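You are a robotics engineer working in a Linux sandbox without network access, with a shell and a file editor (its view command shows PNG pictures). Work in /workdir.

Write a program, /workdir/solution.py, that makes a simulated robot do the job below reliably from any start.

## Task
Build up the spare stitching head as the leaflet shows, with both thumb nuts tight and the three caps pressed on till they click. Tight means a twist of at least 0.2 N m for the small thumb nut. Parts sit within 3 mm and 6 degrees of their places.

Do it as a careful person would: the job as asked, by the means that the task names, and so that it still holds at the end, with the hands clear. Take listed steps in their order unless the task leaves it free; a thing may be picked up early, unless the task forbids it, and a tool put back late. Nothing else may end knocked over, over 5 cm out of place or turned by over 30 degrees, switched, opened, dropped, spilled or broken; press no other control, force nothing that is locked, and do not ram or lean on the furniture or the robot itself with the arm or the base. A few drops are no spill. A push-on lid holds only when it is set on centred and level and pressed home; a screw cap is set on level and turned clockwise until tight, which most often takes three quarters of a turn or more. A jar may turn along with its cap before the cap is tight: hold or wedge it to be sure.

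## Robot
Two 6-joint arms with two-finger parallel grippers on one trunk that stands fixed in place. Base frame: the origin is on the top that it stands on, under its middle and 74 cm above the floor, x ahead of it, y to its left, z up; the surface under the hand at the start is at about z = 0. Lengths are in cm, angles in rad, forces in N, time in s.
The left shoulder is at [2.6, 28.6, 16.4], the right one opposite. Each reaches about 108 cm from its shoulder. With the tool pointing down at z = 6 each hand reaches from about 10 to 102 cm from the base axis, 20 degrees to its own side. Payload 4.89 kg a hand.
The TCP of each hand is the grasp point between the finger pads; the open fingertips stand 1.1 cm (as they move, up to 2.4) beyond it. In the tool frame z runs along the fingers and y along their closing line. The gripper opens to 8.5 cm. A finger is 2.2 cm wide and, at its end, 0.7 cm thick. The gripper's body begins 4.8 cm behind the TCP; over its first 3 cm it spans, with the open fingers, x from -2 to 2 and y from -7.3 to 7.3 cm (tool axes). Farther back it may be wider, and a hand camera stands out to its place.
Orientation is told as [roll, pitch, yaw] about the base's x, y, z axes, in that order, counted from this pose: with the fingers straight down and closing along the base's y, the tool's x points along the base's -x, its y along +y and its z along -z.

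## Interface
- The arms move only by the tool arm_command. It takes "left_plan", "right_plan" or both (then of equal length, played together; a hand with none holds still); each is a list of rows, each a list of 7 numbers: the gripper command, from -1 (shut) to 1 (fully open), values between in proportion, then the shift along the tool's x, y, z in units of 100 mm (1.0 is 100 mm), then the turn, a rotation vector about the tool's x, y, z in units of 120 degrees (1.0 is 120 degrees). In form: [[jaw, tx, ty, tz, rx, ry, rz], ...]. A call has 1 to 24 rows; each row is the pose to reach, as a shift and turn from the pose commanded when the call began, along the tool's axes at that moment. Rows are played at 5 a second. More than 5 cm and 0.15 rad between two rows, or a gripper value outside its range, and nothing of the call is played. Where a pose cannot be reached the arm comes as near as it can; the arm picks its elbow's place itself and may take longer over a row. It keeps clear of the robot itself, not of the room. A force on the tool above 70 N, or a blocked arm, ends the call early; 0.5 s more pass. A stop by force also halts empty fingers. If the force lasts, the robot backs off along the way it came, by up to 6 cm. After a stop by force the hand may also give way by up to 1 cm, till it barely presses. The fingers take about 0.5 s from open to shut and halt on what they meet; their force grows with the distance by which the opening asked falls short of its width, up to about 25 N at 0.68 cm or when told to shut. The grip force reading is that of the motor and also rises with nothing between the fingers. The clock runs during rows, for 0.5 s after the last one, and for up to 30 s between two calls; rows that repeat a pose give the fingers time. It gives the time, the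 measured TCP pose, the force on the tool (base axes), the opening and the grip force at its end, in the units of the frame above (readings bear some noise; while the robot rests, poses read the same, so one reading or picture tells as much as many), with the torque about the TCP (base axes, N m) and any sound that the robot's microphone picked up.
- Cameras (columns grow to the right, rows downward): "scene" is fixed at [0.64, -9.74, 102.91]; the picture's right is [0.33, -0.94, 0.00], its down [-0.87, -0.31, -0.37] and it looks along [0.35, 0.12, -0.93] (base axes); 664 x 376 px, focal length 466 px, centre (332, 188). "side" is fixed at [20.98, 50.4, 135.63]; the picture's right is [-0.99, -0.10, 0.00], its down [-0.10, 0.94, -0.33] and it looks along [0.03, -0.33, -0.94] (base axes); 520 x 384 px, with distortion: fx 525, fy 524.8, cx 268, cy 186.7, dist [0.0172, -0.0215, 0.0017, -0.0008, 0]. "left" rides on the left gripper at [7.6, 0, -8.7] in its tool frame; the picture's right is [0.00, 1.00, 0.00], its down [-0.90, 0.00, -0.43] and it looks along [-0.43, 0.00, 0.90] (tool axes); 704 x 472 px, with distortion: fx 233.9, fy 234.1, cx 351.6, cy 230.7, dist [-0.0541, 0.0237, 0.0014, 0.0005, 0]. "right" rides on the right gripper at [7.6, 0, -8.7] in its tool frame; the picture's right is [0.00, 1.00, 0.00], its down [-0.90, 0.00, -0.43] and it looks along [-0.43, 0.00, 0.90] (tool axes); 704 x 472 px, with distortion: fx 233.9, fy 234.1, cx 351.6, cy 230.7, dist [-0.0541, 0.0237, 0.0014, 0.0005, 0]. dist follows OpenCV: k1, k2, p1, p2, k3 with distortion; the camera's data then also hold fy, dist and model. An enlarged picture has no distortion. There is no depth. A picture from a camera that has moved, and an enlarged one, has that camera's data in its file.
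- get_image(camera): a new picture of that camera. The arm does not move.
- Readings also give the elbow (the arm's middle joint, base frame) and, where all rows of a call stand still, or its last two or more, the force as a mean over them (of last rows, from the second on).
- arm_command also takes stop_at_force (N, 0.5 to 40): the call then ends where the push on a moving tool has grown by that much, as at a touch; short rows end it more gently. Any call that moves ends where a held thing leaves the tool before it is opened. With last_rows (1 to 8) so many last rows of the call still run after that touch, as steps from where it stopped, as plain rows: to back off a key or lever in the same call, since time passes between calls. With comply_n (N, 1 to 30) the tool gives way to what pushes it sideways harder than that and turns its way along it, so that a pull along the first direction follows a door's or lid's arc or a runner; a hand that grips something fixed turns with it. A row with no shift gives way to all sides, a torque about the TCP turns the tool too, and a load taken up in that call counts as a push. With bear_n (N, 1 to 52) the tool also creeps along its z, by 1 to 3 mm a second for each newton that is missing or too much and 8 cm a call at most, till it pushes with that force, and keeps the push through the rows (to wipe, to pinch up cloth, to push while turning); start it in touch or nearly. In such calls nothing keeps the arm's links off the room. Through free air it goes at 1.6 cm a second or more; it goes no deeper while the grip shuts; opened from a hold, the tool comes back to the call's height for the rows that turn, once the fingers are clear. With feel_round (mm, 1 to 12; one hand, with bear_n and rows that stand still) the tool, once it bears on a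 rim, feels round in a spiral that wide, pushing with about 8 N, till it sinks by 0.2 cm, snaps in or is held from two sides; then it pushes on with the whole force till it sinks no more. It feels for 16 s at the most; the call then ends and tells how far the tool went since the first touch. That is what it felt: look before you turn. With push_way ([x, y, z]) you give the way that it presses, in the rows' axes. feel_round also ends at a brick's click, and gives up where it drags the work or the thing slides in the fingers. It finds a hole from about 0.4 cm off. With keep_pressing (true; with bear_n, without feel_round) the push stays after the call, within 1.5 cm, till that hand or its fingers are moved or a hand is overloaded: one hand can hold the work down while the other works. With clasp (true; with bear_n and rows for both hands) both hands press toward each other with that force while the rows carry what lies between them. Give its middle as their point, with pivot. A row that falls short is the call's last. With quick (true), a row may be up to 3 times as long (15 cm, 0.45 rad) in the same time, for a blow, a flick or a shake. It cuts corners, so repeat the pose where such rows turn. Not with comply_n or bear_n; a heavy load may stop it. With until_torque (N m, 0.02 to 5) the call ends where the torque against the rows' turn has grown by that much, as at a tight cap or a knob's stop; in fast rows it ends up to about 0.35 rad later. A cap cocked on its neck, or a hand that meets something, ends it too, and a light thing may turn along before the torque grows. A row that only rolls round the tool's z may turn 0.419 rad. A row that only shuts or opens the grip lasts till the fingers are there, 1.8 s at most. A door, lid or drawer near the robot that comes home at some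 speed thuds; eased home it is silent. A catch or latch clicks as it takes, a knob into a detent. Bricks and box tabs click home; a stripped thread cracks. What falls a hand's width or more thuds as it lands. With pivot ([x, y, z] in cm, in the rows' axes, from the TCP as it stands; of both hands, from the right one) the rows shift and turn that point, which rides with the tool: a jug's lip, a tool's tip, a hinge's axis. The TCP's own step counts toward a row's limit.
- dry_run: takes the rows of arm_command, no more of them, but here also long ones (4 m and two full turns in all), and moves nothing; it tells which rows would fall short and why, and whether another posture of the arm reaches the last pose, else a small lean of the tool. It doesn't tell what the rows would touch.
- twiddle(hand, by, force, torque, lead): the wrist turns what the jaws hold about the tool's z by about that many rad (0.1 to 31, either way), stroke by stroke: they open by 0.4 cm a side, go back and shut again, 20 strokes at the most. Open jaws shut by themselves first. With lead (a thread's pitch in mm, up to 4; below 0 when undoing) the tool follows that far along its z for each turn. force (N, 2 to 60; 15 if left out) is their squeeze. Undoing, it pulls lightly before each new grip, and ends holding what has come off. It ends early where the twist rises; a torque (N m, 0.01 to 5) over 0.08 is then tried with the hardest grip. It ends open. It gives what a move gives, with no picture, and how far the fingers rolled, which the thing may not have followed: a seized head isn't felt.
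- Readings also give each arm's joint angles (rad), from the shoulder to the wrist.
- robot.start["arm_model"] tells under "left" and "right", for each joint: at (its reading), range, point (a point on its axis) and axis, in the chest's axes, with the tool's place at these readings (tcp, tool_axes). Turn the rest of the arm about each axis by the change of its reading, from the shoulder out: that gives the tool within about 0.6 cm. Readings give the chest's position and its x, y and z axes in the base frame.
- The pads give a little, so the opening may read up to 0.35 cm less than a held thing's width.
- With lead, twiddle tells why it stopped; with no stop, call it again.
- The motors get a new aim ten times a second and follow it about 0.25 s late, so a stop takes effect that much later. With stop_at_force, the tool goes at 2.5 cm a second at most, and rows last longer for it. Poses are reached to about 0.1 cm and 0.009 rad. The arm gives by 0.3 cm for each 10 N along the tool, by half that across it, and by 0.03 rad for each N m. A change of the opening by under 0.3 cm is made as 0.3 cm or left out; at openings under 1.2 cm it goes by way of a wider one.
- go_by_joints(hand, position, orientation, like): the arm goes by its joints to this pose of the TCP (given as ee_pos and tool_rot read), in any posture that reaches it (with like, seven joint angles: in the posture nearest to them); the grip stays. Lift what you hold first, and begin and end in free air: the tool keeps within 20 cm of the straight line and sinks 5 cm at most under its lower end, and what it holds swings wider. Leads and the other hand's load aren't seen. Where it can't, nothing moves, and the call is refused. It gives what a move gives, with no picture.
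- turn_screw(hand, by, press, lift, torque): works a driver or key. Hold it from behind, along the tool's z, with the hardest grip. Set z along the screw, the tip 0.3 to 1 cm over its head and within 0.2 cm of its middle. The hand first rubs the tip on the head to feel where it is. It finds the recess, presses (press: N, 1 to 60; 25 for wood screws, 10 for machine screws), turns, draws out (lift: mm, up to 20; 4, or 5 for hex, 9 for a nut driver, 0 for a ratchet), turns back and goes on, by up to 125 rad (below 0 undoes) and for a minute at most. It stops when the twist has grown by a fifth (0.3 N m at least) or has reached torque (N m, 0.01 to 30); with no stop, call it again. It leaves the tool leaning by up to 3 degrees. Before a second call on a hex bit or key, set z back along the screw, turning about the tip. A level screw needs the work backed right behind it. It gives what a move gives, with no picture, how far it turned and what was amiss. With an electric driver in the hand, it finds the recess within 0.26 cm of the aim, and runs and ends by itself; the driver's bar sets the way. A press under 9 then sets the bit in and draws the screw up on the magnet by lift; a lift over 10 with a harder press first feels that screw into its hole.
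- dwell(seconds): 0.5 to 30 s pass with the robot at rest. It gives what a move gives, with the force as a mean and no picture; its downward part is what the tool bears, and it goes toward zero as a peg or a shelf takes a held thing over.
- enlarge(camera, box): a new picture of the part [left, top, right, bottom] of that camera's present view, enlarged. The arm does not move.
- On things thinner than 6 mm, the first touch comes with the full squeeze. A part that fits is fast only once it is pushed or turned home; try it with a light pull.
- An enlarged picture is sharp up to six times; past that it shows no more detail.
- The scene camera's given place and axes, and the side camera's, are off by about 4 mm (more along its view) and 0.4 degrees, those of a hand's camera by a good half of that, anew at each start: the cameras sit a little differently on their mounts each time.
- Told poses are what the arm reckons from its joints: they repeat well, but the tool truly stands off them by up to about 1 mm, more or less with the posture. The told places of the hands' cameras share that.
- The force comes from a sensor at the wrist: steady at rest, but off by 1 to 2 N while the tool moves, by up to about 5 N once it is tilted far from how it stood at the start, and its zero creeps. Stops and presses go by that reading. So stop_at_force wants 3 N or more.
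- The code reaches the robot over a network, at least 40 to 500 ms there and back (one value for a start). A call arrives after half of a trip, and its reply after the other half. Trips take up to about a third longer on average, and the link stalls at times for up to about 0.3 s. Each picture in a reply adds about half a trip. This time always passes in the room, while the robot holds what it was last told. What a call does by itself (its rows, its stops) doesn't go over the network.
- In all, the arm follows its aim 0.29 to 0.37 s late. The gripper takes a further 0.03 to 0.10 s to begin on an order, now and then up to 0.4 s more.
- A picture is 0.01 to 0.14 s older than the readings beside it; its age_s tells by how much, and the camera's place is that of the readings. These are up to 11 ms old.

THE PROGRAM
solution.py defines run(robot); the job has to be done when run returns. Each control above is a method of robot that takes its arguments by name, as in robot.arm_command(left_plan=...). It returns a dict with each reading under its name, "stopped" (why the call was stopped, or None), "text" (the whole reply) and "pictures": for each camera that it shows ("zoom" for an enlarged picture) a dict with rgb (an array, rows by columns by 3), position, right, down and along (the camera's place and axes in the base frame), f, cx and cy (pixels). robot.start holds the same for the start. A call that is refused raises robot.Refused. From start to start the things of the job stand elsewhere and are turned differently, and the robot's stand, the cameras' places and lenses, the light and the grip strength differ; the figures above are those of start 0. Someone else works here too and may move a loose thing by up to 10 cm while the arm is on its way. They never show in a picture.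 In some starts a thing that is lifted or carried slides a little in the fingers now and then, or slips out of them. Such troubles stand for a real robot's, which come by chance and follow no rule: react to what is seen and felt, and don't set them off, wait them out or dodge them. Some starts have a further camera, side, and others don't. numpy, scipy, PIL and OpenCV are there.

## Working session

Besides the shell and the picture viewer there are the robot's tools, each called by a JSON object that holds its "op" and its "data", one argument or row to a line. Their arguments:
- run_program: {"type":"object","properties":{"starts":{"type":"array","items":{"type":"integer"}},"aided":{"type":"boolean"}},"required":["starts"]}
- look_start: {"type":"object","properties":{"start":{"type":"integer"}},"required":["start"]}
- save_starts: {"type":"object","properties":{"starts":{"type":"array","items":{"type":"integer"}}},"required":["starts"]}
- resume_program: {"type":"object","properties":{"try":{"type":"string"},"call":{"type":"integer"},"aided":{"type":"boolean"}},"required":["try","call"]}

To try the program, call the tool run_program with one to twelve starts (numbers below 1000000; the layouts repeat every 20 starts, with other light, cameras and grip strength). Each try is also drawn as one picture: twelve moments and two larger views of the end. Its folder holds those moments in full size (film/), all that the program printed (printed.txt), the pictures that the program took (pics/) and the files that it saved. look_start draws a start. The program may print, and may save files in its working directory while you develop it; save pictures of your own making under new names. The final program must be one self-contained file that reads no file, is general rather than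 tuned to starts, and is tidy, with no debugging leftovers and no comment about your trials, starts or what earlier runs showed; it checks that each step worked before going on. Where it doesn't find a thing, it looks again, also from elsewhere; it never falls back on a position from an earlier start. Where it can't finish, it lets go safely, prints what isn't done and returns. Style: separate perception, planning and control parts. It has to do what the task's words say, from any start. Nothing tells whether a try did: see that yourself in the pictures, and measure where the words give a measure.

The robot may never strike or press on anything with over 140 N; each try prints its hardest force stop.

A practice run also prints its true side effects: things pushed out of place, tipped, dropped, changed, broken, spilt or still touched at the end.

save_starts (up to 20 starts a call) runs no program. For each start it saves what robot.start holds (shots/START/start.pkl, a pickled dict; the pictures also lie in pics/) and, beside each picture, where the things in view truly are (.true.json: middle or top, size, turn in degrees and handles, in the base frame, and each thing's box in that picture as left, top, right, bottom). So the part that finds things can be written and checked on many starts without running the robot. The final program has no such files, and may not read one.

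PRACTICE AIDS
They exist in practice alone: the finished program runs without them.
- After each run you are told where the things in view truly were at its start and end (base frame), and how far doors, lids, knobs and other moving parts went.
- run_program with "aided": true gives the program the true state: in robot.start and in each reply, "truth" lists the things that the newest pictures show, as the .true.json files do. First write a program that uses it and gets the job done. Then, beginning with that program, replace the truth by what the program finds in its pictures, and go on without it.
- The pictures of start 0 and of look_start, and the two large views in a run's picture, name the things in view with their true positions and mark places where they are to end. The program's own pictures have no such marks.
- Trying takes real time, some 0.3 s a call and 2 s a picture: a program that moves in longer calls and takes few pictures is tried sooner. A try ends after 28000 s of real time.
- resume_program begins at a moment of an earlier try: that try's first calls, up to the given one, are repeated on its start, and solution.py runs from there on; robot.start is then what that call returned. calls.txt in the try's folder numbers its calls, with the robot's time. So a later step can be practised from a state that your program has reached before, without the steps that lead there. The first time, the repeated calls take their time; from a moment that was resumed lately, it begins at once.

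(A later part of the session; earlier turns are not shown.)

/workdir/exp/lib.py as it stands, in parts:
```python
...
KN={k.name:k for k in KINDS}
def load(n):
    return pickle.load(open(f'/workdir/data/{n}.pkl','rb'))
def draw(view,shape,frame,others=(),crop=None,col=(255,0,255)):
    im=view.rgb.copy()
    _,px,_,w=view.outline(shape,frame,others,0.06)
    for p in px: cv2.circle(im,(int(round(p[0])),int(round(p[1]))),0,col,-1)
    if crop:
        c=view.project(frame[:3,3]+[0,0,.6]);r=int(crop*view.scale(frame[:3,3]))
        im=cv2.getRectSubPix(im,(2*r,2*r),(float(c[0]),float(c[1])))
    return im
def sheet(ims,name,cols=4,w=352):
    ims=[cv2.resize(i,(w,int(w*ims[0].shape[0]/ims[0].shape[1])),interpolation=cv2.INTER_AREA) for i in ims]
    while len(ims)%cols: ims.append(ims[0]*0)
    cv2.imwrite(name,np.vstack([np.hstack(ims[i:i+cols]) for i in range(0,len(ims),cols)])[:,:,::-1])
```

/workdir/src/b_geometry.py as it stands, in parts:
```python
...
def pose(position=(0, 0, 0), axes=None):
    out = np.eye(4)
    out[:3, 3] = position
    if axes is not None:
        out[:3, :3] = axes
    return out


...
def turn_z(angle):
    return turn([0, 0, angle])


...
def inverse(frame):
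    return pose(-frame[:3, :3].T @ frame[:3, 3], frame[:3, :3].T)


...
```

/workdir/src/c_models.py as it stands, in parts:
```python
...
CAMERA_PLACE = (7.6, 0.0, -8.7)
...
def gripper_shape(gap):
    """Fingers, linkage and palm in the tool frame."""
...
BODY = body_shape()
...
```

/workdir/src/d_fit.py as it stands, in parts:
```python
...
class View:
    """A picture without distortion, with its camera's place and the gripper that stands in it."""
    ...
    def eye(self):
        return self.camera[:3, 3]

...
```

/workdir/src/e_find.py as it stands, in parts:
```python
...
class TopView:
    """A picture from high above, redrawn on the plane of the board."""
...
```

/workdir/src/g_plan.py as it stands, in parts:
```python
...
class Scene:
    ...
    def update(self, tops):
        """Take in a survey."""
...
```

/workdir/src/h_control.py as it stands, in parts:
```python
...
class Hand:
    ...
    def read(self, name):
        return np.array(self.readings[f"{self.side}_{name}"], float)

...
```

```bash
cd /workdir; cat src/f_kin.py src/g_plan.py
```

```text
# ======================================================================================
# Planning: the arms' reach
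# ======================================================================================

def tool_pose(position, yaw, lean=(0.0, 0.0)):
    """The tool pointing down, turned by yaw, then leant by a level rotation vector."""
    return pose(position, turn([lean[0], lean[1], 0.0]) @ turn_z(yaw) @ TOOL_DOWN)


def yaw_and_lean(tool):
    swing = turn_between(-UP, tool[:3, 2])
    return yaw_of(swing.T @ tool[:3, :3] @ TOOL_DOWN), turn_of(swing)[:2]


def line(start, goal, step, extra_spin=0.0):
    """Poses on the straight way from start to goal, no more than a row apart."""
    (yaw, lean), (end_yaw, end_lean) = yaw_and_lean(start), yaw_and_lean(goal)
    spin = wrapped(end_yaw - yaw) + extra_spin
    shift = goal[:3, 3] - start[:3, 3]
    count = max(1, math.ceil(np.linalg.norm(shift) / step), math.ceil((abs(spin) + math.dist(lean, end_lean)) / 0.14))
    return [tool_pose(start[:3, 3] + shift * t, yaw + spin * t, lean + (end_lean - lean) * t)
            for t in np.arange(1, count + 1) / count]


class Arm:
    """The links of one arm, elbow up, as they follow from the tool's pose."""

    def __init__(self, start, side):
        model = start["arm_model"][side]
        points, across = np.array(model["point"]) + start["chest position"], np.array(model["axis"][1])
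        in_plane = points - np.outer(points @ across, across)
        self.sign = 1.0 if side == "left" else -1.0
        self.base = points[0]
        self.offset = abs((points[5] - points[0]) @ across)
        self.upper, self.fore = math.dist(in_plane[1], in_plane[3]), math.dist(in_plane[3], in_plane[4])
        self.knuckle = abs((points[6] - points[5]) @ model["axis"][5])
        self.length = (np.array(model["tcp"]) + start["chest position"] - points[5]) @ model["tool_axes"][2]

    def axes(self, heading):
        """Forward and inward directions of the arm's plane."""
        cos, sin = math.cos(heading), math.sin(heading)
        return np.array([cos, sin, 0.0]), self.sign * np.array([sin, -cos, 0.0])

    def stance(self, inward_turn, radius, height):
        """The pose with the tool down and the wrist unrolled, given by the swing of the arm."""
        forward, inward = self.axes(-self.sign * inward_turn)
        place = self.base + radius * forward + self.offset * inward
        return tool_pose([*place[:2], height], -self.sign * inward_turn)

    def wrist(self, tool):
        """The wrist's middle, the arm's heading and the direction of the short link to the wrist."""
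        centre = tool[:3, 3] - self.length * tool[:3, 2]
        dx, dy = (centre - self.base)[:2]
        heading = math.atan2(dy, dx) + self.sign * math.asin(min(1.0, self.offset / math.hypot(dx, dy)))
        return centre, heading, self.sign * np.cross(self.axes(heading)[1], tool[:3, 2])

    def roll(self, tool):
        """The angle of the last joint."""
        link = self.wrist(tool)[2]
        return -self.sign * math.atan2(link @ tool[:3, 1], -link @ tool[:3, 0])

    def balls(self, tool):
        """Spheres (x, y, z, radius) round the elbow and wrist; None if the pose is out of reach."""
        centre, heading, link = self.wrist(tool)
        forward, inward = self.axes(heading)
        end = centre - self.knuckle * unit(link) - self.offset * inward
        span = math.dist(end, self.base)
        if not 16.0 < span < self.upper + self.fore - 1.0 or np.linalg.norm(link) < 0.3:
            return None
        lift = math.atan2((end - self.base) @ forward, end[2] - self.base[2])
        lift -= math.acos((span ** 2 + self.upper ** 2 - self.fore ** 2) / (2 * span * self.upper))
        elbow = self.base + self.upper * (math.sin(lift) * forward + math.cos(lift) * UP)
        return np.array([[*(elbow - 1.5 * inward), 6.5], [*(elbow + 14 * inward), 6.5], [*(elbow + end) / 2, 4.8],
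                         [*(end - 2 * inward), 4.8], [*(end + self.offset * inward), 5.5], [*centre, 6.0]])

    def route(self, start, waypoints, step):
        """Poses along straight lines, with the wrist rolling the way that keeps it in its range."""
        poses = []
        for goal in waypoints:
            leg = line(start, goal, step)
            rolls = np.unwrap([self.roll(frame) for frame in [start, *leg]])
            excess = self.roll(goal) - rolls[-1]
            poses += line(start, goal, step, self.sign * excess) if abs(excess) > 1 else leg
            start = goal
        return poses


# ======================================================================================
# Planning: what is where, and how to take hold of it
# ======================================================================================

TRAVEL_HEIGHT = 13.5
ROOM_BEHIND, ROOM_TO_THE_RIGHT = 19.5, 23.0   # how far beyond the board's edges the arms may swing


def above(tool):
    return pose([*tool[:2, 3], max(TRAVEL_HEIGHT, tool[2, 3])], tool[:3, :3])


class Scene:
    """What is known of the things on the table."""

    def __init__(self):
        self.board = self.body = self.bare = None
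        self.leaflet, self.loose, self.mistaken, self.fitted = [], [], [], {}

    def assembly(self):
        return [(BODY, self.body), *placed(self.fitted, self.body)]

    def solids(self, without=None):
        return [(TABLE, np.eye(4)), (BOARD, self.board), *self.leaflet, *self.assembly(),
                *(part.solid for part in self.loose if part is not without)]

    def ground(self, point):
        return BOARD_TOP if on_board(self.board, point) else 0.0

    def wanted(self, kind):
        return kind.count - sum(step.kind is kind for step in self.fitted)

    def update(self, tops):
        """Take in a survey."""
        self.board = find_board(tops)
        self.body = find_body(tops, self.board, self.fitted)
        self.leaflet = find_leaflet(tops, self.board) or self.leaflet
        wood = cv2.morphologyEx(np.any([top.coloured("wood") for top in tops], 0).astype(np.uint8), cv2.MORPH_CLOSE, disc(0.3))
        self.bare = cv2.distanceTransform(wood, cv2.DIST_L2, 3) * PITCH
        kinds = [kind for kind in KINDS if self.wanted(kind)]
        self.loose = []
        for part in sorted((part for top in tops for part in find_parts(top, self, kinds)), key=lambda part: -part.score):
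            known = sum(other.kind is part.kind for other in self.loose)
            taken = any(clearance([a.solid], np.array([[*b.centre[:2], a.centre[2]]])) < 0.3
                        for other in self.loose for a, b in ((part, other), (other, part)))
            mistaken = sum(other.kind is part.kind and math.dist(other.centre, part.centre) < 1.0 for other in self.mistaken)
            if part.score > 0.45 and known < self.wanted(part.kind) and not taken and mistaken < 2:
                self.loose.append(part)

    def seat_of(self, step):
        """The step's seat in the base frame, following the fitted parts that it goes on."""
        frames = {other.kind: frame for other, frame in self.fitted.items()}
        position, yaw = step.seat[:3, 3].copy(), yaw_of(step.seat)
        if step.kind is DRIVER:
            position[1], yaw = frames[BENDER][1, 3], wrapped(yaw_of(frames[BENDER]), np.pi)
        elif step.kind is LINK:
            a, b = apply(frames[DRIVER], [*DRIVER_PIN, 0])[:2], apply(frames[CRANK], [*CRANK_PIN, 0])[:2]
            position[:2], yaw = (a + b) / 2, math.atan2(*(b - a)[::-1])
        elif step.kind is CRANK_CAP:
            position[:2] = apply(frames[CRANK], [*CRANK_PIN, 0])[:2]
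        elif step.kind is SWIVEL:
            position[:2] = frames[PLATE][:2, 3]
        return self.body @ pose(position, turn_z(yaw))

    def admits(self, arm, tool):
        """Whether the arm's links and the gripper keep off the table, the leaflet and the walls in this pose."""
        balls = arm.balls(tool)
        if balls is None:
            return False
        if self.board is None:
            return True
        local, radii = apply(inverse(self.board), balls[:, :3]), balls[:, 3]
        return ((local[:, 0] + radii < BOARD_SIZE[0] / 2 + ROOM_BEHIND).all()
                and (radii - local[:, 1] < BOARD_SIZE[1] / 2 + ROOM_TO_THE_RIGHT).all()
                and (local[:, 2] - radii > 10.0).all()
                and clearance(self.leaflet, balls[:, :3], 8.0) > 7.5
                and clearance(self.leaflet, apply(tool, gripper_points(4.0)[::3])) > 0.3)

    def free_spots(self, part):
        """Places on the bare board with room to put the part down, the best first."""
        points, room = GRID[::14, ::14].reshape(-1, 3), np.minimum(self.bare[::14, ::14].ravel(), 8.0)
        for other in self.loose:
            if other is not part:
                room = np.minimum(room, np.linalg.norm(points - other.centre, axis=1) - other.kind.radius)
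        merit = room - 0.06 * np.linalg.norm(points - part.centre, axis=1) - 0.08 * np.abs(points[:, 1]) + 0.05 * points[:, 0]
        spots = []
        for index in np.argsort(-merit):
            if room[index] > part.kind.width / 2 + 1.5 and all(math.dist(points[index], spot) > 7 for spot in spots):
                spots.append(points[index])
        return spots[:6]


@dataclass
class Grip:
    """A pose of the tool with the fingers round a part."""
    tool: np.ndarray
    width: float
    gap: float
    cost: float


class Planner:
    """Chooses grips for one arm; confirm asks the robot whether it can reach a pose."""

    def __init__(self, scene, arm, confirm):
        self.scene, self.arm, self.confirm = scene, arm, confirm
        self.answers = {}

    def reaches(self, tool):
        key = (*tool[:3, 3].round(0), *tool[:3, :3].round(1).ravel())
        if key not in self.answers:
            self.answers[key] = self.confirm(tool)
        return self.answers[key]

    def rate(self, tool, width, part, margins, lifts=(0.0,)):
        """The best grip at or a little over this pose in which nothing else is touched; None if there is none."""
        if tool[2, 2] > -0.5 or abs(self.arm.roll(tool)) > 2.8 or not self.scene.admits(self.arm, tool):
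            return None
        solids, grips = self.scene.solids(part), []
        for margin in margins:
            points = apply(tool, np.vstack([gripper_points(width), gripper_points(width + margin)]))
            lift = next((lift for lift in lifts if clearance(solids, points + lift * UP, 0.1) > 0.06), None)
            if lift is not None:
                room = clearance(solids, points + (lift + 0.45) * UP, 0.55)
                cost = 2 * lift - 3 * min(room, margin / 2 + 0.15) + 0.1 * self.arm.roll(tool) ** 2
                grips.append(Grip(shifted(tool, lift * UP), width, width + margin, cost))
                if room > 0.5:
                    break
        return min(grips, key=lambda grip: grip.cost, default=None)

    def ranked(self, choices, part, margins, lifts=(0.0,)):
        grips = [self.rate(tool, width, part, margins, lifts) for tool, width in choices]
        return sorted(filter(None, grips), key=lambda grip: grip.cost)

    def first_reached(self, grips):
        return next((grip for grip in grips if self.reaches(grip.tool)), None)

    def square_grips(self, part):
        """Grips with the fingers along the part's own upright, as it has to be held to go on."""
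        kind = part.kind
        spins = np.arange(24) * np.pi / 12 if kind.round else (0, np.pi)
        depth = [0, 0, kind.tip + finger_reach(kind.width)]
        choices = [(part.frame @ pose(depth, turn_z(spin) @ TOOL_DOWN), kind.width) for spin in spins]
        return self.ranked(choices, part, (1.4, 0.8, 0.5), (0.0, 0.12, 0.24))

    def slanted_grips(self, part):
        """Grips across a round part that is not upright, with the tool leaning so that it can turn the part over."""
        kind, axis = part.kind, part.frame[:3, 2]
        azimuths = np.arange(12) * np.pi / 6 if abs(axis[2]) > 0.98 else math.atan2(axis[1], axis[0]) + np.array([0, np.pi])
        ways = [(apply(part.frame, [0, 0, kind.waist]), azimuth, lean, kind.width)
                for azimuth in azimuths for lean in (0.0, 0.6, -0.6, 0.97, -0.97)]
        if abs(axis[2]) < 0.3:
            ways += [(part.centre, azimuth + np.pi / 2, 0.0, kind.height) for azimuth in azimuths]
        choices = [(pose(point, turn_z(azimuth) @ turn_y(lean) @ TOOL_DOWN)
                    @ pose([0, 0, (0.3 if lean else 0.45) - finger_reach(width)]), width) for point, azimuth, lean, width in ways]
        return self.ranked(choices, part, (1.4, 0.8, 0.5), (0.0, 0.12, 0.24, 0.36))

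    def seating(self, step, part, held, width):
        """The tool's pose that brings the part, held so, into the step's seat; None if there is no room."""
        kind, seat = step.kind, self.scene.seat_of(step)
        if kind.round:
            first = -yaw_of(seat @ inverse(held)) + yaw_of(self.scene.body)
            spins = first + np.arange(24) * np.pi / 12
        else:
            spins = (0, np.pi)[:2 - kind.keyed]
        choices = [(seat @ pose(axes=turn_z(spin)) @ inverse(held), width) for spin in spins]
        return self.first_reached(self.ranked(choices, part, (0.9, 0.6), (0.0, 0.1, 0.2)))

    def laying(self, part, held, width, axis):
        """The tool's pose that puts the part on a free spot, with its axis turned to the given direction."""
        kind = part.kind
        axes = turn_between(part.frame[:3, 2], axis) @ part.frame[:3, :3]
        for spot in self.scene.free_spots(part):
            centre = spot + UP * kind.rest_height(axes)
            frames = [kind.posed(centre, turn_z(yaw) @ axes) for yaw in np.arange(12) * np.pi / 6]
            frames = [frame for frame in frames if clearance(self.scene.solids(part)[2:], apply(frame, kind.skin)) > 0.8
                      and on_board(self.scene.board, apply(frame, kind.skin), 0.5).all()]
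            choices = [(frame @ inverse(held), width) for frame in frames]
            grip = self.first_reached(self.ranked(choices, part, (1.0,), np.arange(7) * 0.12))
            if grip:
                return grip
        return None

    def plan_fitting(self, step, part):
        """A grip from which the part can go straight to its seat."""
        for grip in self.square_grips(part):
            if self.reaches(grip.tool):
                if self.seating(step, part, inverse(grip.tool) @ part.frame, grip.width):
                    return grip
                if part.kind.round:
                    break
        return None

    def plan_moving(self, part):
        """A grip and the direction for the part's axis that leave it on a free spot, as near to upright as can be."""
        axis = part.frame[:3, 2]
        grips = self.square_grips(part)
        if part.kind.round and axis[2] < 0.98:
            grips += self.slanted_grips(part)
        ways = []
        for grip in grips:
            level = unit(np.cross(grip.tool[:3, 1], UP))
            targets = [UP, unit(axis * [1, 1, 0])] if abs(axis[2]) < 0.7 else [UP] if axis[2] > 0 else [level, -level, -UP]
            for target in targets:
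                pointing = turn_between(axis, target) @ grip.tool[:3, 2]
                if pointing[2] < -0.5:
                    ways.append((grip.cost - 10 * target[2] + 2 * pointing[2], grip, target))
        for _, grip, target in sorted(ways, key=lambda way: way[0]):
            if self.reaches(grip.tool) and self.laying(part, inverse(grip.tool) @ part.frame, grip.width, target):
                return grip, target
        raise OutOfReach(f"no way to take hold of the {part.kind.name}")

    def viewpoint(self, point, now, other_eye=None):
        """A pose for a close look at the point, well apart from the other eye if there is one."""
        choices = []
        for yaw in yaw_and_lean(now)[0] + np.arange(12) * np.pi / 6:
            for aside in (0.0, 4.0, -4.0):
                tool = tool_pose([*point[:2], max(TRAVEL_HEIGHT, point[2] + 8)], yaw) @ pose([0, aside, 0])
                distinct = other_eye is None or math.dist(apply(tool, CAMERA_PLACE), other_eye) > 9.0
                if distinct and abs(self.arm.roll(tool)) < 2.8 and self.scene.admits(self.arm, tool):
                    choices.append((apart(tool, now)[1] + 0.3 * abs(aside) + 0.3 * self.arm.roll(tool) ** 2, tool))
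        for _, tool in sorted(choices, key=lambda choice: choice[0]):
            if self.reaches(tool):
                return tool
        raise OutOfReach("no way to look there")
```

```bash
cd /workdir; cat src/h_control.py; cat exp/dbg.py exp/lib.py mk.sh
```

```text
# ======================================================================================
# Control: one arm
# ======================================================================================

GIVE = 0.035  # cm that the arm yields along the tool for each newton


class Hand:
    """One arm with its gripper and camera, moved by absolute poses of the TCP."""

    def __init__(self, robot, side, readings, scene):
        self.robot, self.side, self.readings, self.scene = robot, side, readings, scene
        self.arm = Arm(robot.start, side)
        self.mount, self.calibrated, self.wood = np.eye(4), False, None
        self.lens = robot.start["pictures"][side]
        self.camera = inverse(self.pose) @ self.view(self.lens).told
        self.aim, self.gap = self.pose, MAX_OPENING
        self.snapped = False

    def read(self, name):
        return np.array(self.readings[f"{self.side}_{name}"], float)

    @property
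    def pose(self):
        return pose(self.read("ee_pos"), Rotation.from_euler("xyz", self.read("tool_rot")).as_matrix() @ TOOL_DOWN)

    @property
    def opening(self):
        return float(self.read("opening"))

    def note(self, reply):
        """Keep the newest readings and sounds, and correct the estimate of the commanded pose by the measured one."""
        self.readings.update({key: value for key, value in reply.items() if key.startswith(("left_", "right_"))})
        self.snapped |= bool(re.search(r"heard:.*(snap|click)", reply["text"]))
        far, turned = apart(self.aim, self.pose)
        share = 1.0 if reply["stopped"] or far > 0.3 or turned > 0.02 else 0.3
        lag = inverse(self.aim) @ self.pose
        self.aim = self.aim @ pose(share * lag[:3, 3], turn(share * turn_of(lag[:3, :3])))
        return reply

    def rows(self, poses):
        jaw = float(np.clip(2 * self.gap / MAX_OPENING - 1, -1, 1))
        steps = [inverse(self.aim) @ frame for frame in poses]
        return [[jaw, *map(float, step[:3, 3] / 10), *map(float, turn_of(step[:3, :3]) / (2 * np.pi / 3))]
                for step in steps]

    def play(self, poses, **options):
        """Go through the poses, in as many calls as it takes; gives the last reply."""
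        while True:
            count = 1
            while count < min(len(poses), 24) and apart(self.aim, poses[count])[1] < 2.6:
                count += 1
            try:
                reply = self.robot.arm_command(**{f"{self.side}_plan": self.rows(poses[:count])}, **options)
            except self.robot.Refused as refusal:
                raise Trouble(f"a move was refused: {refusal}") from refusal
            goal, poses = poses[count - 1], poses[count:]
            self.aim = goal
            self.note(reply)
            if reply["stopped"] or not poses or apart(self.pose, goal)[0] > 1.5:
                return reply
            poses = line(self.aim, poses[0], 4.0) + poses[1:]

    def go(self, *waypoints, step=3.5):
        """Move through free air and come to rest."""
        for route in (waypoints, waypoints[-1:]):
            poses = self.arm.route(self.aim, route, step)
            reply = self.play(poses + poses[-1:])
            far, turned = apart(self.pose, waypoints[-1])
            if far < 0.25 and turned < 0.01 or reply["stopped"] or far > 2.5:
                break
        if reply["stopped"] or far > 0.6 or turned > 0.03:
            raise Trouble(f"the {self.side} hand did not get there: {reply['stopped'] or 'out of reach'}")

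    def way_to(self, goal):
        """Waypoints over everything on the table to above the goal, if both the scene and the robot allow them."""
        for detour in ([], [self.arm.stance(0.5, 48, 20)]):
            waypoints = [above(self.aim), *detour, above(goal)]
            poses = self.arm.route(self.aim, [*waypoints, goal], 4.0)
            picks = [poses[i] for i in np.unique(np.linspace(0, len(poses) - 1, 22).round().astype(int))]
            if all(self.scene.admits(self.arm, tool) for tool in picks[2:]):
                try:
                    if "fall short" not in self.robot.dry_run(**{f"{self.side}_plan": self.rows(picks)})["text"]:
                        return waypoints
                except self.robot.Refused:
                    pass
        return None

    def planner(self):
        return Planner(self.scene, self.arm, lambda tool: self.way_to(tool) is not None)

    def travel(self, goal):
        waypoints = self.way_to(goal)
        if waypoints is None:
            raise OutOfReach(f"the {self.side} hand has no clear way there")
        self.go(*waypoints, step=3.0)

    def rise(self):
        self.go(shifted(self.aim, 0.8 * UP), above(shifted(self.aim, 0.8 * UP)), step=2.0)

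    def sink(self, goal, slow_from):
        """Go straight down to the goal, slowly over the last stretch; tells whether something stopped the hand."""
        poses = line(self.aim, goal, 0.14)
        if self.aim[2, 3] > goal[2, 3] + slow_from:
            turning_point = shifted(goal, slow_from * UP)
            poses = line(self.aim, turning_point, 0.5) + line(turning_point, goal, 0.14)
        return bool(self.play(poses + poses[-1:], stop_at_force=5)["stopped"])

    def feel_round(self):
        self.play([self.aim] * 3, bear_n=10, feel_round=3.5)
        self.aim = self.pose

    def press(self, force):
        """Bear down with this force for a moment, then ease off."""
        reply = self.play([self.aim] * 14, bear_n=force)
        bottom = self.aim = self.pose
        if not reply["stopped"]:
            self.aim = shifted(bottom, -GIVE * force * UP)
        self.play(line(self.aim, shifted(bottom, 0.3 * UP), 0.5) + [shifted(bottom, 0.3 * UP)])

    def twiddle(self, **options):
        try:
            reply = self.note(self.robot.twiddle(hand=self.side, **options))
        except self.robot.Refused as refusal:
            raise Trouble(f"turning was refused: {refusal}") from refusal
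        self.aim, self.gap = self.pose, self.opening
        return reply

    def set_gap(self, gap):
        self.gap = gap
        self.play([self.aim] * 4)

    def view(self, picture):
        return View(picture, self.mount, self.pose, self.opening)

    def look_at(self, point, zoom):
        """An enlarged picture with the point as near to its middle as can be."""
        x, y, z = apply(inverse(self.pose @ self.camera @ self.mount), point)
        ray = np.array([x, y]) / max(z, 1.0)
        pixel = ray * (1 + self.lens["dist"][0] * min(ray @ ray, 1.0)) * self.lens["f"] + [self.lens["cx"], self.lens["cy"]]
        size = np.array(self.lens["rgb"].shape[1::-1])
        corner = np.clip(pixel - size / zoom / 2, 0, size - size / zoom)
        box = [int(value) for value in (*corner, *(corner + size / zoom))]
        return self.view(self.robot.enlarge(camera=self.side, box=box)["pictures"]["zoom"])

    def look_twice(self, point, zoom):
        """Close views of the point from two directions."""
        views, planner = [], self.planner()
        for _ in range(2):
            self.travel(planner.viewpoint(point, self.aim, views[0].eye if views else None))
            views.append(self.look_at(point, zoom))
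        return views


import pickle,time,builtins,traceback
np.set_printoptions(precision=2,suppress=True,linewidth=170)
_log=open('log.txt','w');_rec=[];_st={'calls':0,'t':0,'truth':None,'t0':time.time()}
def _L(*a): builtins.print(f"[{_st['calls']:4d}]",*a,file=_log,flush=True)
def print(*a):
    _L('>>',*a)
    if not str(a[0]).startswith('fitted'): builtins.print(f"[{_st['calls']}]",str(a[0])[:150])
class _Robot:
    def __init__(s,r): s.r=r;s.start=r.start;s.Refused=r.Refused
    def __getattr__(s,n):
        def f(**k):
            _st['calls']+=1;d=getattr(s.r,n)(**k)
            x=[l for l in d['text'].splitlines() if not l.startswith(('left_','right_','chest','time','right joints','left joints','every row'))]
            if n=='dry_run':
                if 'fall short' in d['text']: _L('   dry',d['text'][:150].replace('\n',' '))
            elif n not in('enlarge','get_image') and x: _L('  ',n,{a:b for a,b in k.items() if 'plan' not in a},' | '.join(x).replace("the force on the tool changed by as much as was asked; the commanded pose now lies on the row's line, as far along as the tool got",'FORCE').replace('; the commanded pose is now the measured one','')[:230])
            return d
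        return f
def _slim(o):
    if isinstance(o,View):
        v=copy.copy(o);v.smoothed={};v.gripper=None;d=dict(v.__dict__);d['gap']=o.gripper.boxes[0][0][1]*2;return ('View',d)
    if isinstance(o,TopView): return ('Top',_slim(o.view),o.wood)
    if isinstance(o,Kind): return ('Kind',o.name)
    if isinstance(o,Shape): return ('Shape',next((k.name for k in KINDS if k.shape is o),'body'))
    if isinstance(o,(list,tuple)): return [_slim(x) for x in o]
    return o if isinstance(o,(np.ndarray,float,int,str)) else None
def _dump(name,args): pickle.dump(_slim(args),open(f"{_st['calls']:04d}_{name}.pkl",'wb'))
def _wrap(name,show):
    f=globals()[name]
    def g(*a,**k):
        r=f(*a,**k);_dump(name,a);_L('  ',name,*show(r,*a));return r
    globals()[name]=g
_d=lambda r:np.degrees(turn_of(r))
_wrap('locate',lambda r,k,g,*a:(k.name,r.centre,'moved',r.centre-apply(g,k.centre),'tilt',round(np.degrees(tilt_of(r.frame))),'score',round(r.score,2)))
_wrap('measure_hold',lambda r,k,h,v:(apply(r[0],k.centre)-apply(h,k.centre),_d(r[0][:3,:3]@h[:3,:3].T),round(r[1],2)))
_wrap('measure_body',lambda r,b,*a:(r[0][:3,3]-b[:3,3],round(r[1],2)))
_cal=calibrate
def calibrate(*a):
    r=_cal(*a);_L('   calibrate',round(r[0],2),r[1][:3,3],r[2][:3,3],_d(r[2][:3,:3]));return r
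def _meth(cls,name,show,before=None):
    f=getattr(cls,name)
    def g(s,*a,**k):
        if before: before(s,*a)
        r=f(s,*a,**k);_L(*show(r,s,*a));return r
    setattr(cls,name,g)
_meth(Scene,'update',lambda r,s,t:('survey body',s.body[:3,3],round(np.degrees(yaw_of(s.body))),'leaf',[(f[:2,3],np.array(sh.boxes[0])[:,1]) for sh,f in s.leaflet],'\n'+'; '.join(f'{p.kind.name} {p.centre[0]:.1f},{p.centre[1]:.1f} {p.score:.2f} t{np.degrees(tilt_of(p.frame)):.0f}' for p in sorted(s.loose,key=lambda p:p.kind.name))),lambda s,t:_dump('survey',[t]))
_meth(Assembler,'pick',lambda r,s,p,g:('  picked',s.hand.side,'gap',round(g.gap,1),'cost',round(g.cost,2),'lean',round(np.degrees(np.arccos(-g.tool[2,2]))),'op',s.hand.opening))
_meth(Assembler,'insert',lambda r,s,st,w:('  inserted',(inverse(s.scene.seat_of(st))@s.hand.pose@s.held)[:3,3]))
_meth(Assembler,'put_down',lambda r,s,w,a:('  put down',s.hand.pose[:2,3],a))
_meth(Hand,'press',lambda r,s,F:('  pressed',F,s.pose[:3,3],s.snapped))
_lk=likeness
def likeness(k,f,views,*a):
    r=_lk(k,f,views,*a);_st['lk']=(r,f,views,k,a);return r
def _insp(r,s,st,p):
    v,f,views,k,a=_st['lk'];_dump('inspect',[k,f,views,*a])
    return '  inspect',st.kind.name,(inverse(s.scene.seat_of(st))@f)[:3,3],round(np.degrees(tilt_of(f)),1),round(v,2),round(time.time()-_st['t0'])
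_meth(Assembler,'inspect',_insp)
_run=run
def run(robot):
    try: _run(_Robot(robot))
    except Exception: _L(traceback.format_exc());raise
import pickle,glob,sys,time
SRC=sorted(glob.glob('/workdir/src/[a-z]_*.py'))
exec(compile("".join(open(f).read() for f in SRC),'lib','exec'))
NAMES={'black bender bar':'bender bar','blue driver bar':'driver bar','yellow crank arm':'crank arm','bronze drive link':'drive link','steel feed roller':'feed roller','white wire roller':'wire roller','green face plate':'face plate','wire swivel':'wire swivel','red crank cap':'crank cap','black roller cap':'roller cap','small thumb nut':'thumb nut'}
KN={k.name:k for k in KINDS}
def load(n):
    return pickle.load(open(f'/workdir/data/{n}.pkl','rb'))
def draw(view,shape,frame,others=(),crop=None,col=(255,0,255)):
    im=view.rgb.copy()
    _,px,_,w=view.outline(shape,frame,others,0.06)
    for p in px: cv2.circle(im,(int(round(p[0])),int(round(p[1]))),0,col,-1)
    if crop:
        c=view.project(frame[:3,3]+[0,0,.6]);r=int(crop*view.scale(frame[:3,3]))
        im=cv2.getRectSubPix(im,(2*r,2*r),(float(c[0]),float(c[1])))
    return im
def sheet(ims,name,cols=4,w=352):
    ims=[cv2.resize(i,(w,int(w*ims[0].shape[0]/ims[0].shape[1])),interpolation=cv2.INTER_AREA) for i in ims]
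    while len(ims)%cols: ims.append(ims[0]*0)
    cv2.imwrite(name,np.vstack([np.hstack(ims[i:i+cols]) for i in range(0,len(ims),cols)])[:,:,::-1])
#!/bin/bash
# mk.sh [extra files] : builds solution.py from src, plus optional debug files
cd /workdir; cat src/[a-z]_*.py "$@" > solution.py; python3 -m py_compile solution.py && python3 -c "import solution" ; rm -f log.txt
```

```bash
cd /workdir; cat src/i_job.py; ls runs/015_start103 | head -50; sed -n 140,185p runs/015_start103/calls.txt | cut -c1-200
```

```text
# ======================================================================================
# Control: the job
# ======================================================================================

SURVEY_PLACES = {"right": [(45, -24), (19, -17), (31, 6)], "left": [(19, 23), (45, 8), (45, 38)]}
SURVEY_SHIFTS = [(0, 0), (-4, -7), (2, 7), (-7, 2)]
NUT_TORQUE, LEAST_NUT_TORQUE, NUT_PITCH = 0.3, 0.24, 1.0


class Assembler:
    """Carries out the leaflet's steps with one hand at a time, while the other is parked overhead."""

    def __init__(self, robot):
        self.scene, readings = Scene(), dict(robot.start)
        self.hands = [Hand(robot, side, readings, self.scene) for side in ("right", "left")]
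        self.hand = None
        self.part = self.held = None
        self.surveys, self.stale = 0, True

    # ---- the two arms ----

    def rest(self):
        """Bring both hands up and to their own sides."""
        for hand in sorted(self.hands, key=lambda hand: hand is not self.hand):
            hand.gap = MAX_OPENING
            if hand.aim[2, 3] < 20:
                hand.travel(hand.arm.stance(0.4, 47, 20))
            via = [hand.arm.stance(0.45, 47, 42)] if hand.aim[2, 3] > 55 else []
            hand.go(*via, hand.arm.stance(0.1, 47, 42))
        self.hand = None

    def use(self, hand):
        if hand is not self.hand:
            self.rest()
            for other in self.hands:
                if other is not hand:
                    other.go(other.arm.stance(0.45, 47, 42), other.arm.stance(1.05, 37, 64))
            self.hand = hand

    def hand_for(self, part, step):
        """The hand that has the part and its seat best within reach; the one at work if that will do."""
        def strain(hand):
            spans = [math.dist(point[:2], hand.arm.base[:2]) for point in (part.centre, self.scene.seat_of(step)[:3, 3])]
            return sum(max(0, 29 - span, span - 84) for span in spans) + (hand is not self.hand)

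        hands = [hand for hand in self.hands if hand not in part.beyond]
        if not hands:
            raise Trouble(f"neither hand can get at the {part.kind.name}")
        return min(hands, key=strain)

    # ---- looking ----

    def survey(self):
        """Look over the whole table from high up, each time from somewhat different places."""
        shift, tops = SURVEY_SHIFTS[self.surveys % len(SURVEY_SHIFTS)], []
        self.surveys += 1
        for hand in sorted(self.hands, key=lambda hand: hand is not self.hand):
            self.use(hand)
            hand.gap, own = MAX_OPENING, []
            for place in np.array(SURVEY_PLACES[hand.side], float) + shift:
                try:
                    hand.travel(tool_pose([place[0] + 3.2, place[1], 42], 0.0, (0.0, 0.44)))
                except OutOfReach:
                    continue
                own.append(TopView(hand.look_at([*place, BOARD_TOP], 2.8)))
            if own and hand.wood is None:
                hand.wood = np.median([top.wood for top in own], axis=0)
            for top in own:
                top.wood = hand.wood
            tops += own
        self.scene.update(tops)
        self.stale = False

    def calibrate(self, hand):
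        """Find how the camera sits on the hand, by looking at the body with the wrist turned four ways."""
        scene, views = self.scene, []
        hand.gap = MAX_OPENING
        for roll, along in ((-2.2, 0), (-0.7, 5), (0.8, -5), (2.3, 0)):
            point = apply(scene.body, [along, 0, DECK])
            heading = hand.arm.wrist(tool_pose(point, 0))[1]
            try:
                hand.travel(tool_pose([*point[:2], 15], heading + roll))
            except OutOfReach:
                continue
            views.append(hand.look_at(point, 2.0))
        if len(views) < 3:
            raise OutOfReach(f"the {hand.side} camera cannot be brought over the body")
        for shift in sorted(lattice(0.7, 0.7, 0, 0.35), key=np.linalg.norm):
            agreement, body, mount = calibrate(views, shifted(scene.body, shift), placed(scene.fitted, scene.body))
            if agreement > 0.68:
                scene.body, hand.mount, hand.calibrated = body, mount, True
                return
        raise Trouble("the body is not where it was seen")

    def close_views(self, kind, point):
        return self.hand.look_twice(point, 3.2 if kind.radius > 3 else 5.0)

    def relocate(self, part):
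        """Measure a loose part's pose from close by."""
        hand, scene = self.hand, self.scene
        hand.gap = 6.0
        found = locate(part.kind, part.frame, self.close_views(part.kind, part.centre), hand.wood, scene.assembly())
        if found.score < 0.5:
            scene.mistaken.append(part)
            raise Trouble(f"the {part.kind.name} is not where it was seen")
        part.frame = found.frame

    def check_hold(self, width):
        """Make sure that the part is still in the fingers, and see how it sits there."""
        hand, kind = self.hand, self.part.kind
        if hand.opening < min(width - 0.5, 0.75 * width):
            raise Trouble(f"the {kind.name} has left the fingers")
        view = hand.look_at(apply(hand.pose @ self.held, kind.centre), 2.2 if kind.radius > 3 else 4.5)
        held, borne = measure_hold(kind, self.held, view)
        if borne < 0.45:
            raise Trouble(f"the {kind.name} does not sit in the fingers as it should")
        self.held = held
        self.part.frame = hand.pose @ held

    # ---- handling ----

    def pick(self, part, grip):
        hand = self.hand
        hand.gap = grip.gap
        hand.travel(grip.tool)
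        hand.sink(grip.tool, 1.2)
        miss = (inverse(grip.tool) @ hand.pose)[:3, 3]
        if np.linalg.norm(miss) > 0.4:
            raise Trouble(f"the fingers met something on the way to the {part.kind.name}")
        hand.set_gap(0.0)
        if not -0.4 < hand.opening - grip.width < 0.25:
            hand.set_gap(grip.gap)
            raise Trouble(f"the fingers did not close on the {part.kind.name}")
        self.part, self.held = part, pose(-miss * [1, 0, 1]) @ inverse(grip.tool) @ part.frame
        hand.rise()

    def let_go(self, gap):
        self.part.frame = self.hand.pose @ self.held
        self.hand.set_gap(gap)
        self.part = self.held = None

    def put_down(self, width, axis):
        """Lay the held part on a free spot, with its axis in the given direction."""
        hand, part = self.hand, self.part
        grip = hand.planner().laying(part, self.held, width, axis)
        if grip is None:
            raise Trouble(f"there is no room to put the {part.kind.name} down")
        hand.travel(grip.tool)
        hand.sink(shifted(grip.tool, -0.3 * UP), 1.2)
        self.let_go(grip.gap)
        hand.rise()
        part.frame[2, 3] += BOARD_TOP + part.kind.rest_height(part.frame[:3, :3]) - part.centre[2]
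        part.beyond.clear()

    def insert(self, step, width):
        """Bring the held part over its seat, take aim there and lower it, feeling for the way if it stops short."""
        hand, scene, part, planner = self.hand, self.scene, self.part, self.hand.planner()
        for _ in range(4):
            for _ in range(4):
                grip = planner.seating(step, part, self.held, width)
                if grip is None:
                    raise Trouble(f"the {part.kind.name} cannot go on as it is held")
                far, turned = apart(above(grip.tool), hand.aim)
                if far < 0.4 and turned < 0.03:
                    break
                hand.travel(grip.tool)
                self.take_aim(step, width)
            seat_height = scene.seat_of(step)[2, 3]
            limit = seat_height + step.loose + min(0.45, (step.missed - step.loose) / 2)
            hand.go(above(grip.tool))
            hand.sink(shifted(grip.tool, -0.45 * UP), step.missed + 1.1)
            for _ in range(3):
                before = (hand.pose @ self.held)[2, 3]
                if before > limit:
                    hand.feel_round()
                if (hand.pose @ self.held)[2, 3] > before - 0.2:
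                    break
            if (hand.pose @ self.held)[2, 3] < limit and hand.opening > 0.75 * width:
                return grip.gap
            hand.rise()
            self.take_aim(step, width)
        raise Trouble(f"the {part.kind.name} does not go on")

    def take_aim(self, step, width):
        hand, scene = self.hand, self.scene
        self.check_hold(width)
        view = hand.look_at(scene.seat_of(step)[:3, 3], 2.0)
        body, borne = measure_body(scene.body, view, [*placed(scene.fitted, scene.body), self.part.solid])
        if borne < 0.55:
            raise Trouble("the body is not where it was seen")
        scene.body = body

    def press_cap(self, step):
        """Press on the cap with the shut fingertips, harder each time, until it clicks."""
        hand = self.hand
        top = self.scene.seat_of(step)[:3, 3] + (step.kind.height + step.loose + finger_reach(0.0)) * UP
        touch = tool_pose(top, yaw_and_lean(hand.aim)[0])
        hand.go(shifted(hand.aim, 2.0 * UP), shifted(touch, 1.0 * UP), step=1.5)
        hand.set_gap(0.0)
        for force in (25, 38, 50):
            hand.sink(shifted(touch, -0.6 * UP), 2.0)
            hand.press(force)
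            if hand.snapped:
                return
        raise Trouble(f"the {step.kind.name} did not click")

    def tighten_nut(self, step):
        """Spin the nut down its stud until the twist shows that it is tight."""
        hand, lowest = self.hand, self.scene.seat_of(step)[2, 3] - 0.25
        for _ in range(7):
            said = hand.twiddle(by=16, force=15, torque=NUT_TORQUE, lead=NUT_PITCH)["stopped"] or ""
            reached = re.search(r"about ([\d.]+) N m", said)
            if "torque asked" in said or reached and float(reached[1]) >= LEAST_NUT_TORQUE:
                return
            if (hand.pose @ self.held)[2, 3] < lowest:
                hand.go(shifted(hand.aim, 0.25 * UP))
        raise Trouble("the thumb nut did not get tight")

    def inspect(self, step, part):
        """Look whether the part sits in its seat, and if so count it as fitted."""
        hand, scene, kind = self.hand, self.scene, step.kind
        seat = scene.seat_of(step)
        if not kind.keyed and seat[:3, 0] @ part.frame[:3, 0] < 0:
            seat = seat @ pose(axes=turn_z(np.pi))
        hand.gap = 6.0
        views, others = self.close_views(kind, apply(seat, kind.centre)), scene.assembly()
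        frame = scan(kind.shape, seat, views, lattice(0.3, 0.3, 0.2, 0.05), others)[0]
        frame = fit(kind.shape, frame, views, [0.2, 0.2, 0.2, 0.03, 0.03, 0.05], (0.1, 0.07, 0.05, 0.03), others)
        off = inverse(seat) @ frame
        seated = math.hypot(*off[:2, 3]) < 0.3 and abs(off[2, 3]) < 0.22 and tilt_of(off) < max(0.035, 0.11 / kind.radius)
        if seated and likeness(kind, frame, views, hand.wood, others) > 0.45:
            scene.loose.remove(part)
            scene.fitted[step] = inverse(scene.body) @ frame
        else:
            print(f"the {kind.name} does not sit right yet")

    # ---- the steps ----

    def attempt(self, step):
        """Take one part a stage further: onto its seat, or else to a better place and the better way up."""
        scene = self.scene
        if self.stale:
            self.survey()
        parts = [part for part in scene.loose if part.kind is step.kind]
        if not parts:
            raise Trouble(f"no {step.kind.name} was found")
        part = min(parts, key=lambda part: (len(part.beyond), math.dist(part.centre, scene.seat_of(step)[:3, 3])))
        hand = self.hand_for(part, step)
        self.use(hand)
        try:
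            if not hand.calibrated:
                self.calibrate(hand)
            self.relocate(part)
            planner = hand.planner()
            grip = planner.plan_fitting(step, part)
            grip, axis = (grip, None) if grip else planner.plan_moving(part)
        except OutOfReach:
            part.beyond.add(hand)
            return
        self.pick(part, grip)
        if axis is not None:
            self.part.frame = hand.pose @ self.held
            self.put_down(grip.width, axis)
            return
        hand.snapped = False
        gap = self.insert(step, grip.width)
        if step.finish == "screw":
            self.tighten_nut(step)
        self.let_go(max(gap, hand.gap))
        if step.finish == "press" and not hand.snapped:
            self.press_cap(step)
        hand.rise()
        self.inspect(step, part)

    def recover(self):
        """Get the working hand empty and clear."""
        hand = self.hand
        if hand is None:
            return
        try:
            if self.part and hand.gap == 0 and hand.opening > 0.5:
                hand.rise()
                self.part.frame = hand.pose @ self.held
                axis = self.part.frame[:3, 2]
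                self.put_down(round(hand.opening, 1), UP * np.sign(axis[2]) if abs(axis[2]) > 0.7 else unit(axis * [1, 1, 0]))
        except Trouble as trouble:
            print(trouble)
            hand.sink(pose([*hand.aim[:2, 3], 2.5], hand.aim[:3, :3]), 0.5)
        self.part = self.held = None
        hand.set_gap(min(hand.opening + 0.8, MAX_OPENING))
        hand.rise()

    def carry_out(self, step):
        for _ in range(12):
            try:
                self.attempt(step)
            except Trouble as trouble:
                print(f"{trouble}; looking again")
                self.stale = True
                self.clear_up(self.recover)
            if step in self.scene.fitted:
                print(f"fitted the {step.kind.name}")
                return True
        return False

    @staticmethod
    def clear_up(action):
        try:
            action()
        except Trouble as trouble:
            print(trouble)


def run(robot):
    assembler = Assembler(robot)
    for step in LEAFLET_STEPS:
        if not assembler.carry_out(step):
            break
    assembler.clear_up(assembler.rest)
    missing = [step.kind.name for step in LEAFLET_STEPS if step not in assembler.scene.fitted]
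    print(f"not done: {', '.join(missing)}" if missing else "the stitching head is built up")
0024_survey.pkl
0045_locate.pkl
0057_measure_hold.pkl
0058_measure_body.pkl
0063_measure_hold.pkl
0064_measure_body.pkl
0077_inspect.pkl
0085_locate.pkl
0097_measure_hold.pkl
0098_measure_body.pkl
0110_inspect.pkl
0118_locate.pkl
0130_measure_hold.pkl
0131_measure_body.pkl
0144_inspect.pkl
0182_survey.pkl
0218_survey.pkl
0238_survey.pkl
0271_survey.pkl
0291_survey.pkl
0324_survey.pkl
0344_survey.pkl
0377_survey.pkl
0397_survey.pkl
0430_survey.pkl
0450_survey.pkl
calls.txt
film
film.png
log.txt
pics
printed.txt
solution.py
140 227.3 s enlarge
141 227.5 s dry_run
142 227.6 s dry_run
143 231.1 s arm_command
144 231.2 s enlarge
145 231.4 s dry_run
146 233.9 s arm_command
147 236.5 s arm_command
148 240.6 s arm_command
149 244.8 s arm_command
150 244.8 s dry_run
151 249.4 s arm_command
152 249.4 s enlarge
153 249.6 s dry_run
154 252.9 s arm_command
155 253.0 s enlarge
156 253.1 s dry_run
157 256.6 s arm_command
158 256.7 s enlarge
159 256.8 s dry_run
160 260.2 s arm_command
161 260.3 s enlarge
162 268.3 s arm_command
163 269.7 s arm_command
164 269.7 s dry_run
165 269.8 s dry_run
166 269.9 s dry_run
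167 270.0 s dry_run
168 270.1 s dry_run
169 274.8 s arm_command
170 276.2 s arm_command
171 278.7 s arm_command
172 282.8 s arm_command
173 287.0 s arm_command
174 287.0 s dry_run
175 290.6 s arm_command
176 290.6 s enlarge
177 290.9 s dry_run
178 294.2 s arm_command
179 294.3 s enlarge
180 294.5 s dry_run
181 297.9 s arm_command
182 297.9 s enlarge
183 309.6 s arm_command
184 313.8 s arm_command
185 317.9 s arm_command
```

```bash
cd /workdir; ls runs/015_start103/pics | head -80; cat runs/015_start103/printed.txt | tail -5
```

```text
000_left.json
000_left.png
000_right.json
000_right.png
000_scene.json
000_scene.png
000_side.json
000_side.png
007_zoom.json
007_zoom.png
011_zoom.json
011_zoom.png
014_zoom.json
014_zoom.png
022_zoom.json
022_zoom.png
026_zoom.json
026_zoom.png
029_zoom.json
029_zoom.png
035_zoom.json
035_zoom.png
038_zoom.json
038_zoom.png
042_zoom.json
042_zoom.png
045_zoom.json
045_zoom.png
050_zoom.json
050_zoom.png
054_zoom.json
054_zoom.png
069_zoom.json
069_zoom.png
070_zoom.json
070_zoom.png
076_zoom.json
076_zoom.png
077_zoom.json
077_zoom.png
088_zoom.json
088_zoom.png
093_zoom.json
093_zoom.png
097_zoom.json
097_zoom.png
101_zoom.json
101_zoom.png
115_zoom.json
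115_zoom.png
116_zoom.json
116_zoom.png
126_zoom.json
126_zoom.png
130_zoom.json
130_zoom.png
134_zoom.json
134_zoom.png
139_zoom.json
139_zoom.png
153_zoom.json
153_zoom.png
154_zoom.json
154_zoom.png
164_zoom.json
164_zoom.png
168_zoom.json
168_zoom.png
178_zoom.json
178_zoom.png
181_zoom.json
181_zoom.png
184_zoom.json
184_zoom.png
187_zoom.json
187_zoom.png
204_zoom.json
204_zoom.png
207_zoom.json
207_zoom.png
[377] the board was not found; looking again
[409] the body is not where it was seen; looking again
[430] the board was not found; looking again
[462] the body is not where it was seen; looking again
[469] not done: drive link, wire roller, wire roller, wire roller, feed roller, feed roller, roller cap, roller cap, crank cap, face plate, thumb nut, thumb
```

View /workdir/runs/015_start103/film.png

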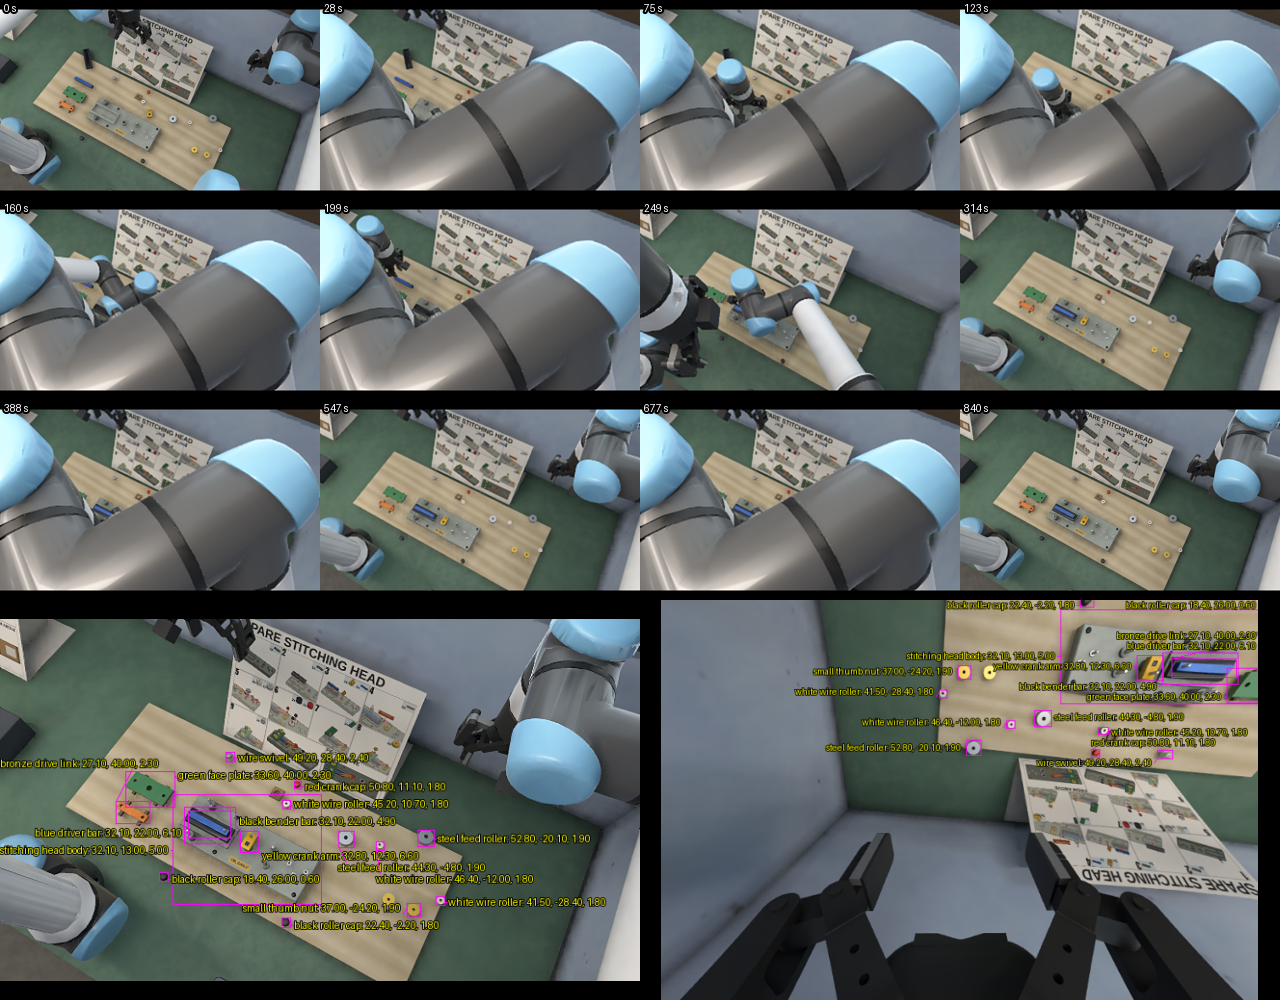

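```bash
cd /workdir; cat runs/015_start103/pics/178_zoom.json; cat > exp/e1.py <<'EOF'
exec(open('/workdir/exp/lib.py').read())
import json
from PIL import Image
R='/workdir/runs/015_start103/'
def unslim(o):
    if isinstance(o,tuple) and o and o[0]=='View':
        v=View.__new__(View);v.__dict__.update(o[1]);v.gripper=gripper_shape(o[1]['gap']);v.smoothed={};return v
    if isinstance(o,tuple) and o and o[0]=='Top':
        t=TopView(unslim(o[1]));t.wood=o[2];return t
    if isinstance(o,tuple) and o and o[0]=='Kind': return KN[o[1]]
    if isinstance(o,tuple) and o and o[0]=='Shape': return KN[o[1]].shape if o[1] in KN else BODY
    if isinstance(o,list): return [unslim(x) for x in o]
    return o
views=[]
for n in (178,181,184,187):
    p=json.load(open(R+f'pics/{n}_zoom.json'));p['rgb']=np.array(Image.open(R+f'pics/{n}_zoom.png').convert('RGB'))
    v=View(p,np.eye(4),np.eye(4),8.5)
    v.tool=v.told@inverse(pose(CAMERA_PLACE,np.array([[0,1,0],[-.9,0,-.43],[-.43,0,.9]]).T))
    views.append(v)
body=pose([32.06,12.93,1.2],turn_z(-np.pi/2))
sheet([draw(v,BODY,body) for v in views],'v/a.png',2,704)
EOF
python3 exp/e1.py
```

```text
{"position": [29.94, 20.32, 23.65], "right": [0.9605, 0.2781, -0.0002], "down": [0.2512, -0.8674, 0.4297], "along": [0.1193, -0.4128, -0.903], "f": 452.9, "cx": 353.6, "cy": 271.2, "age_s": 0.042}
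```

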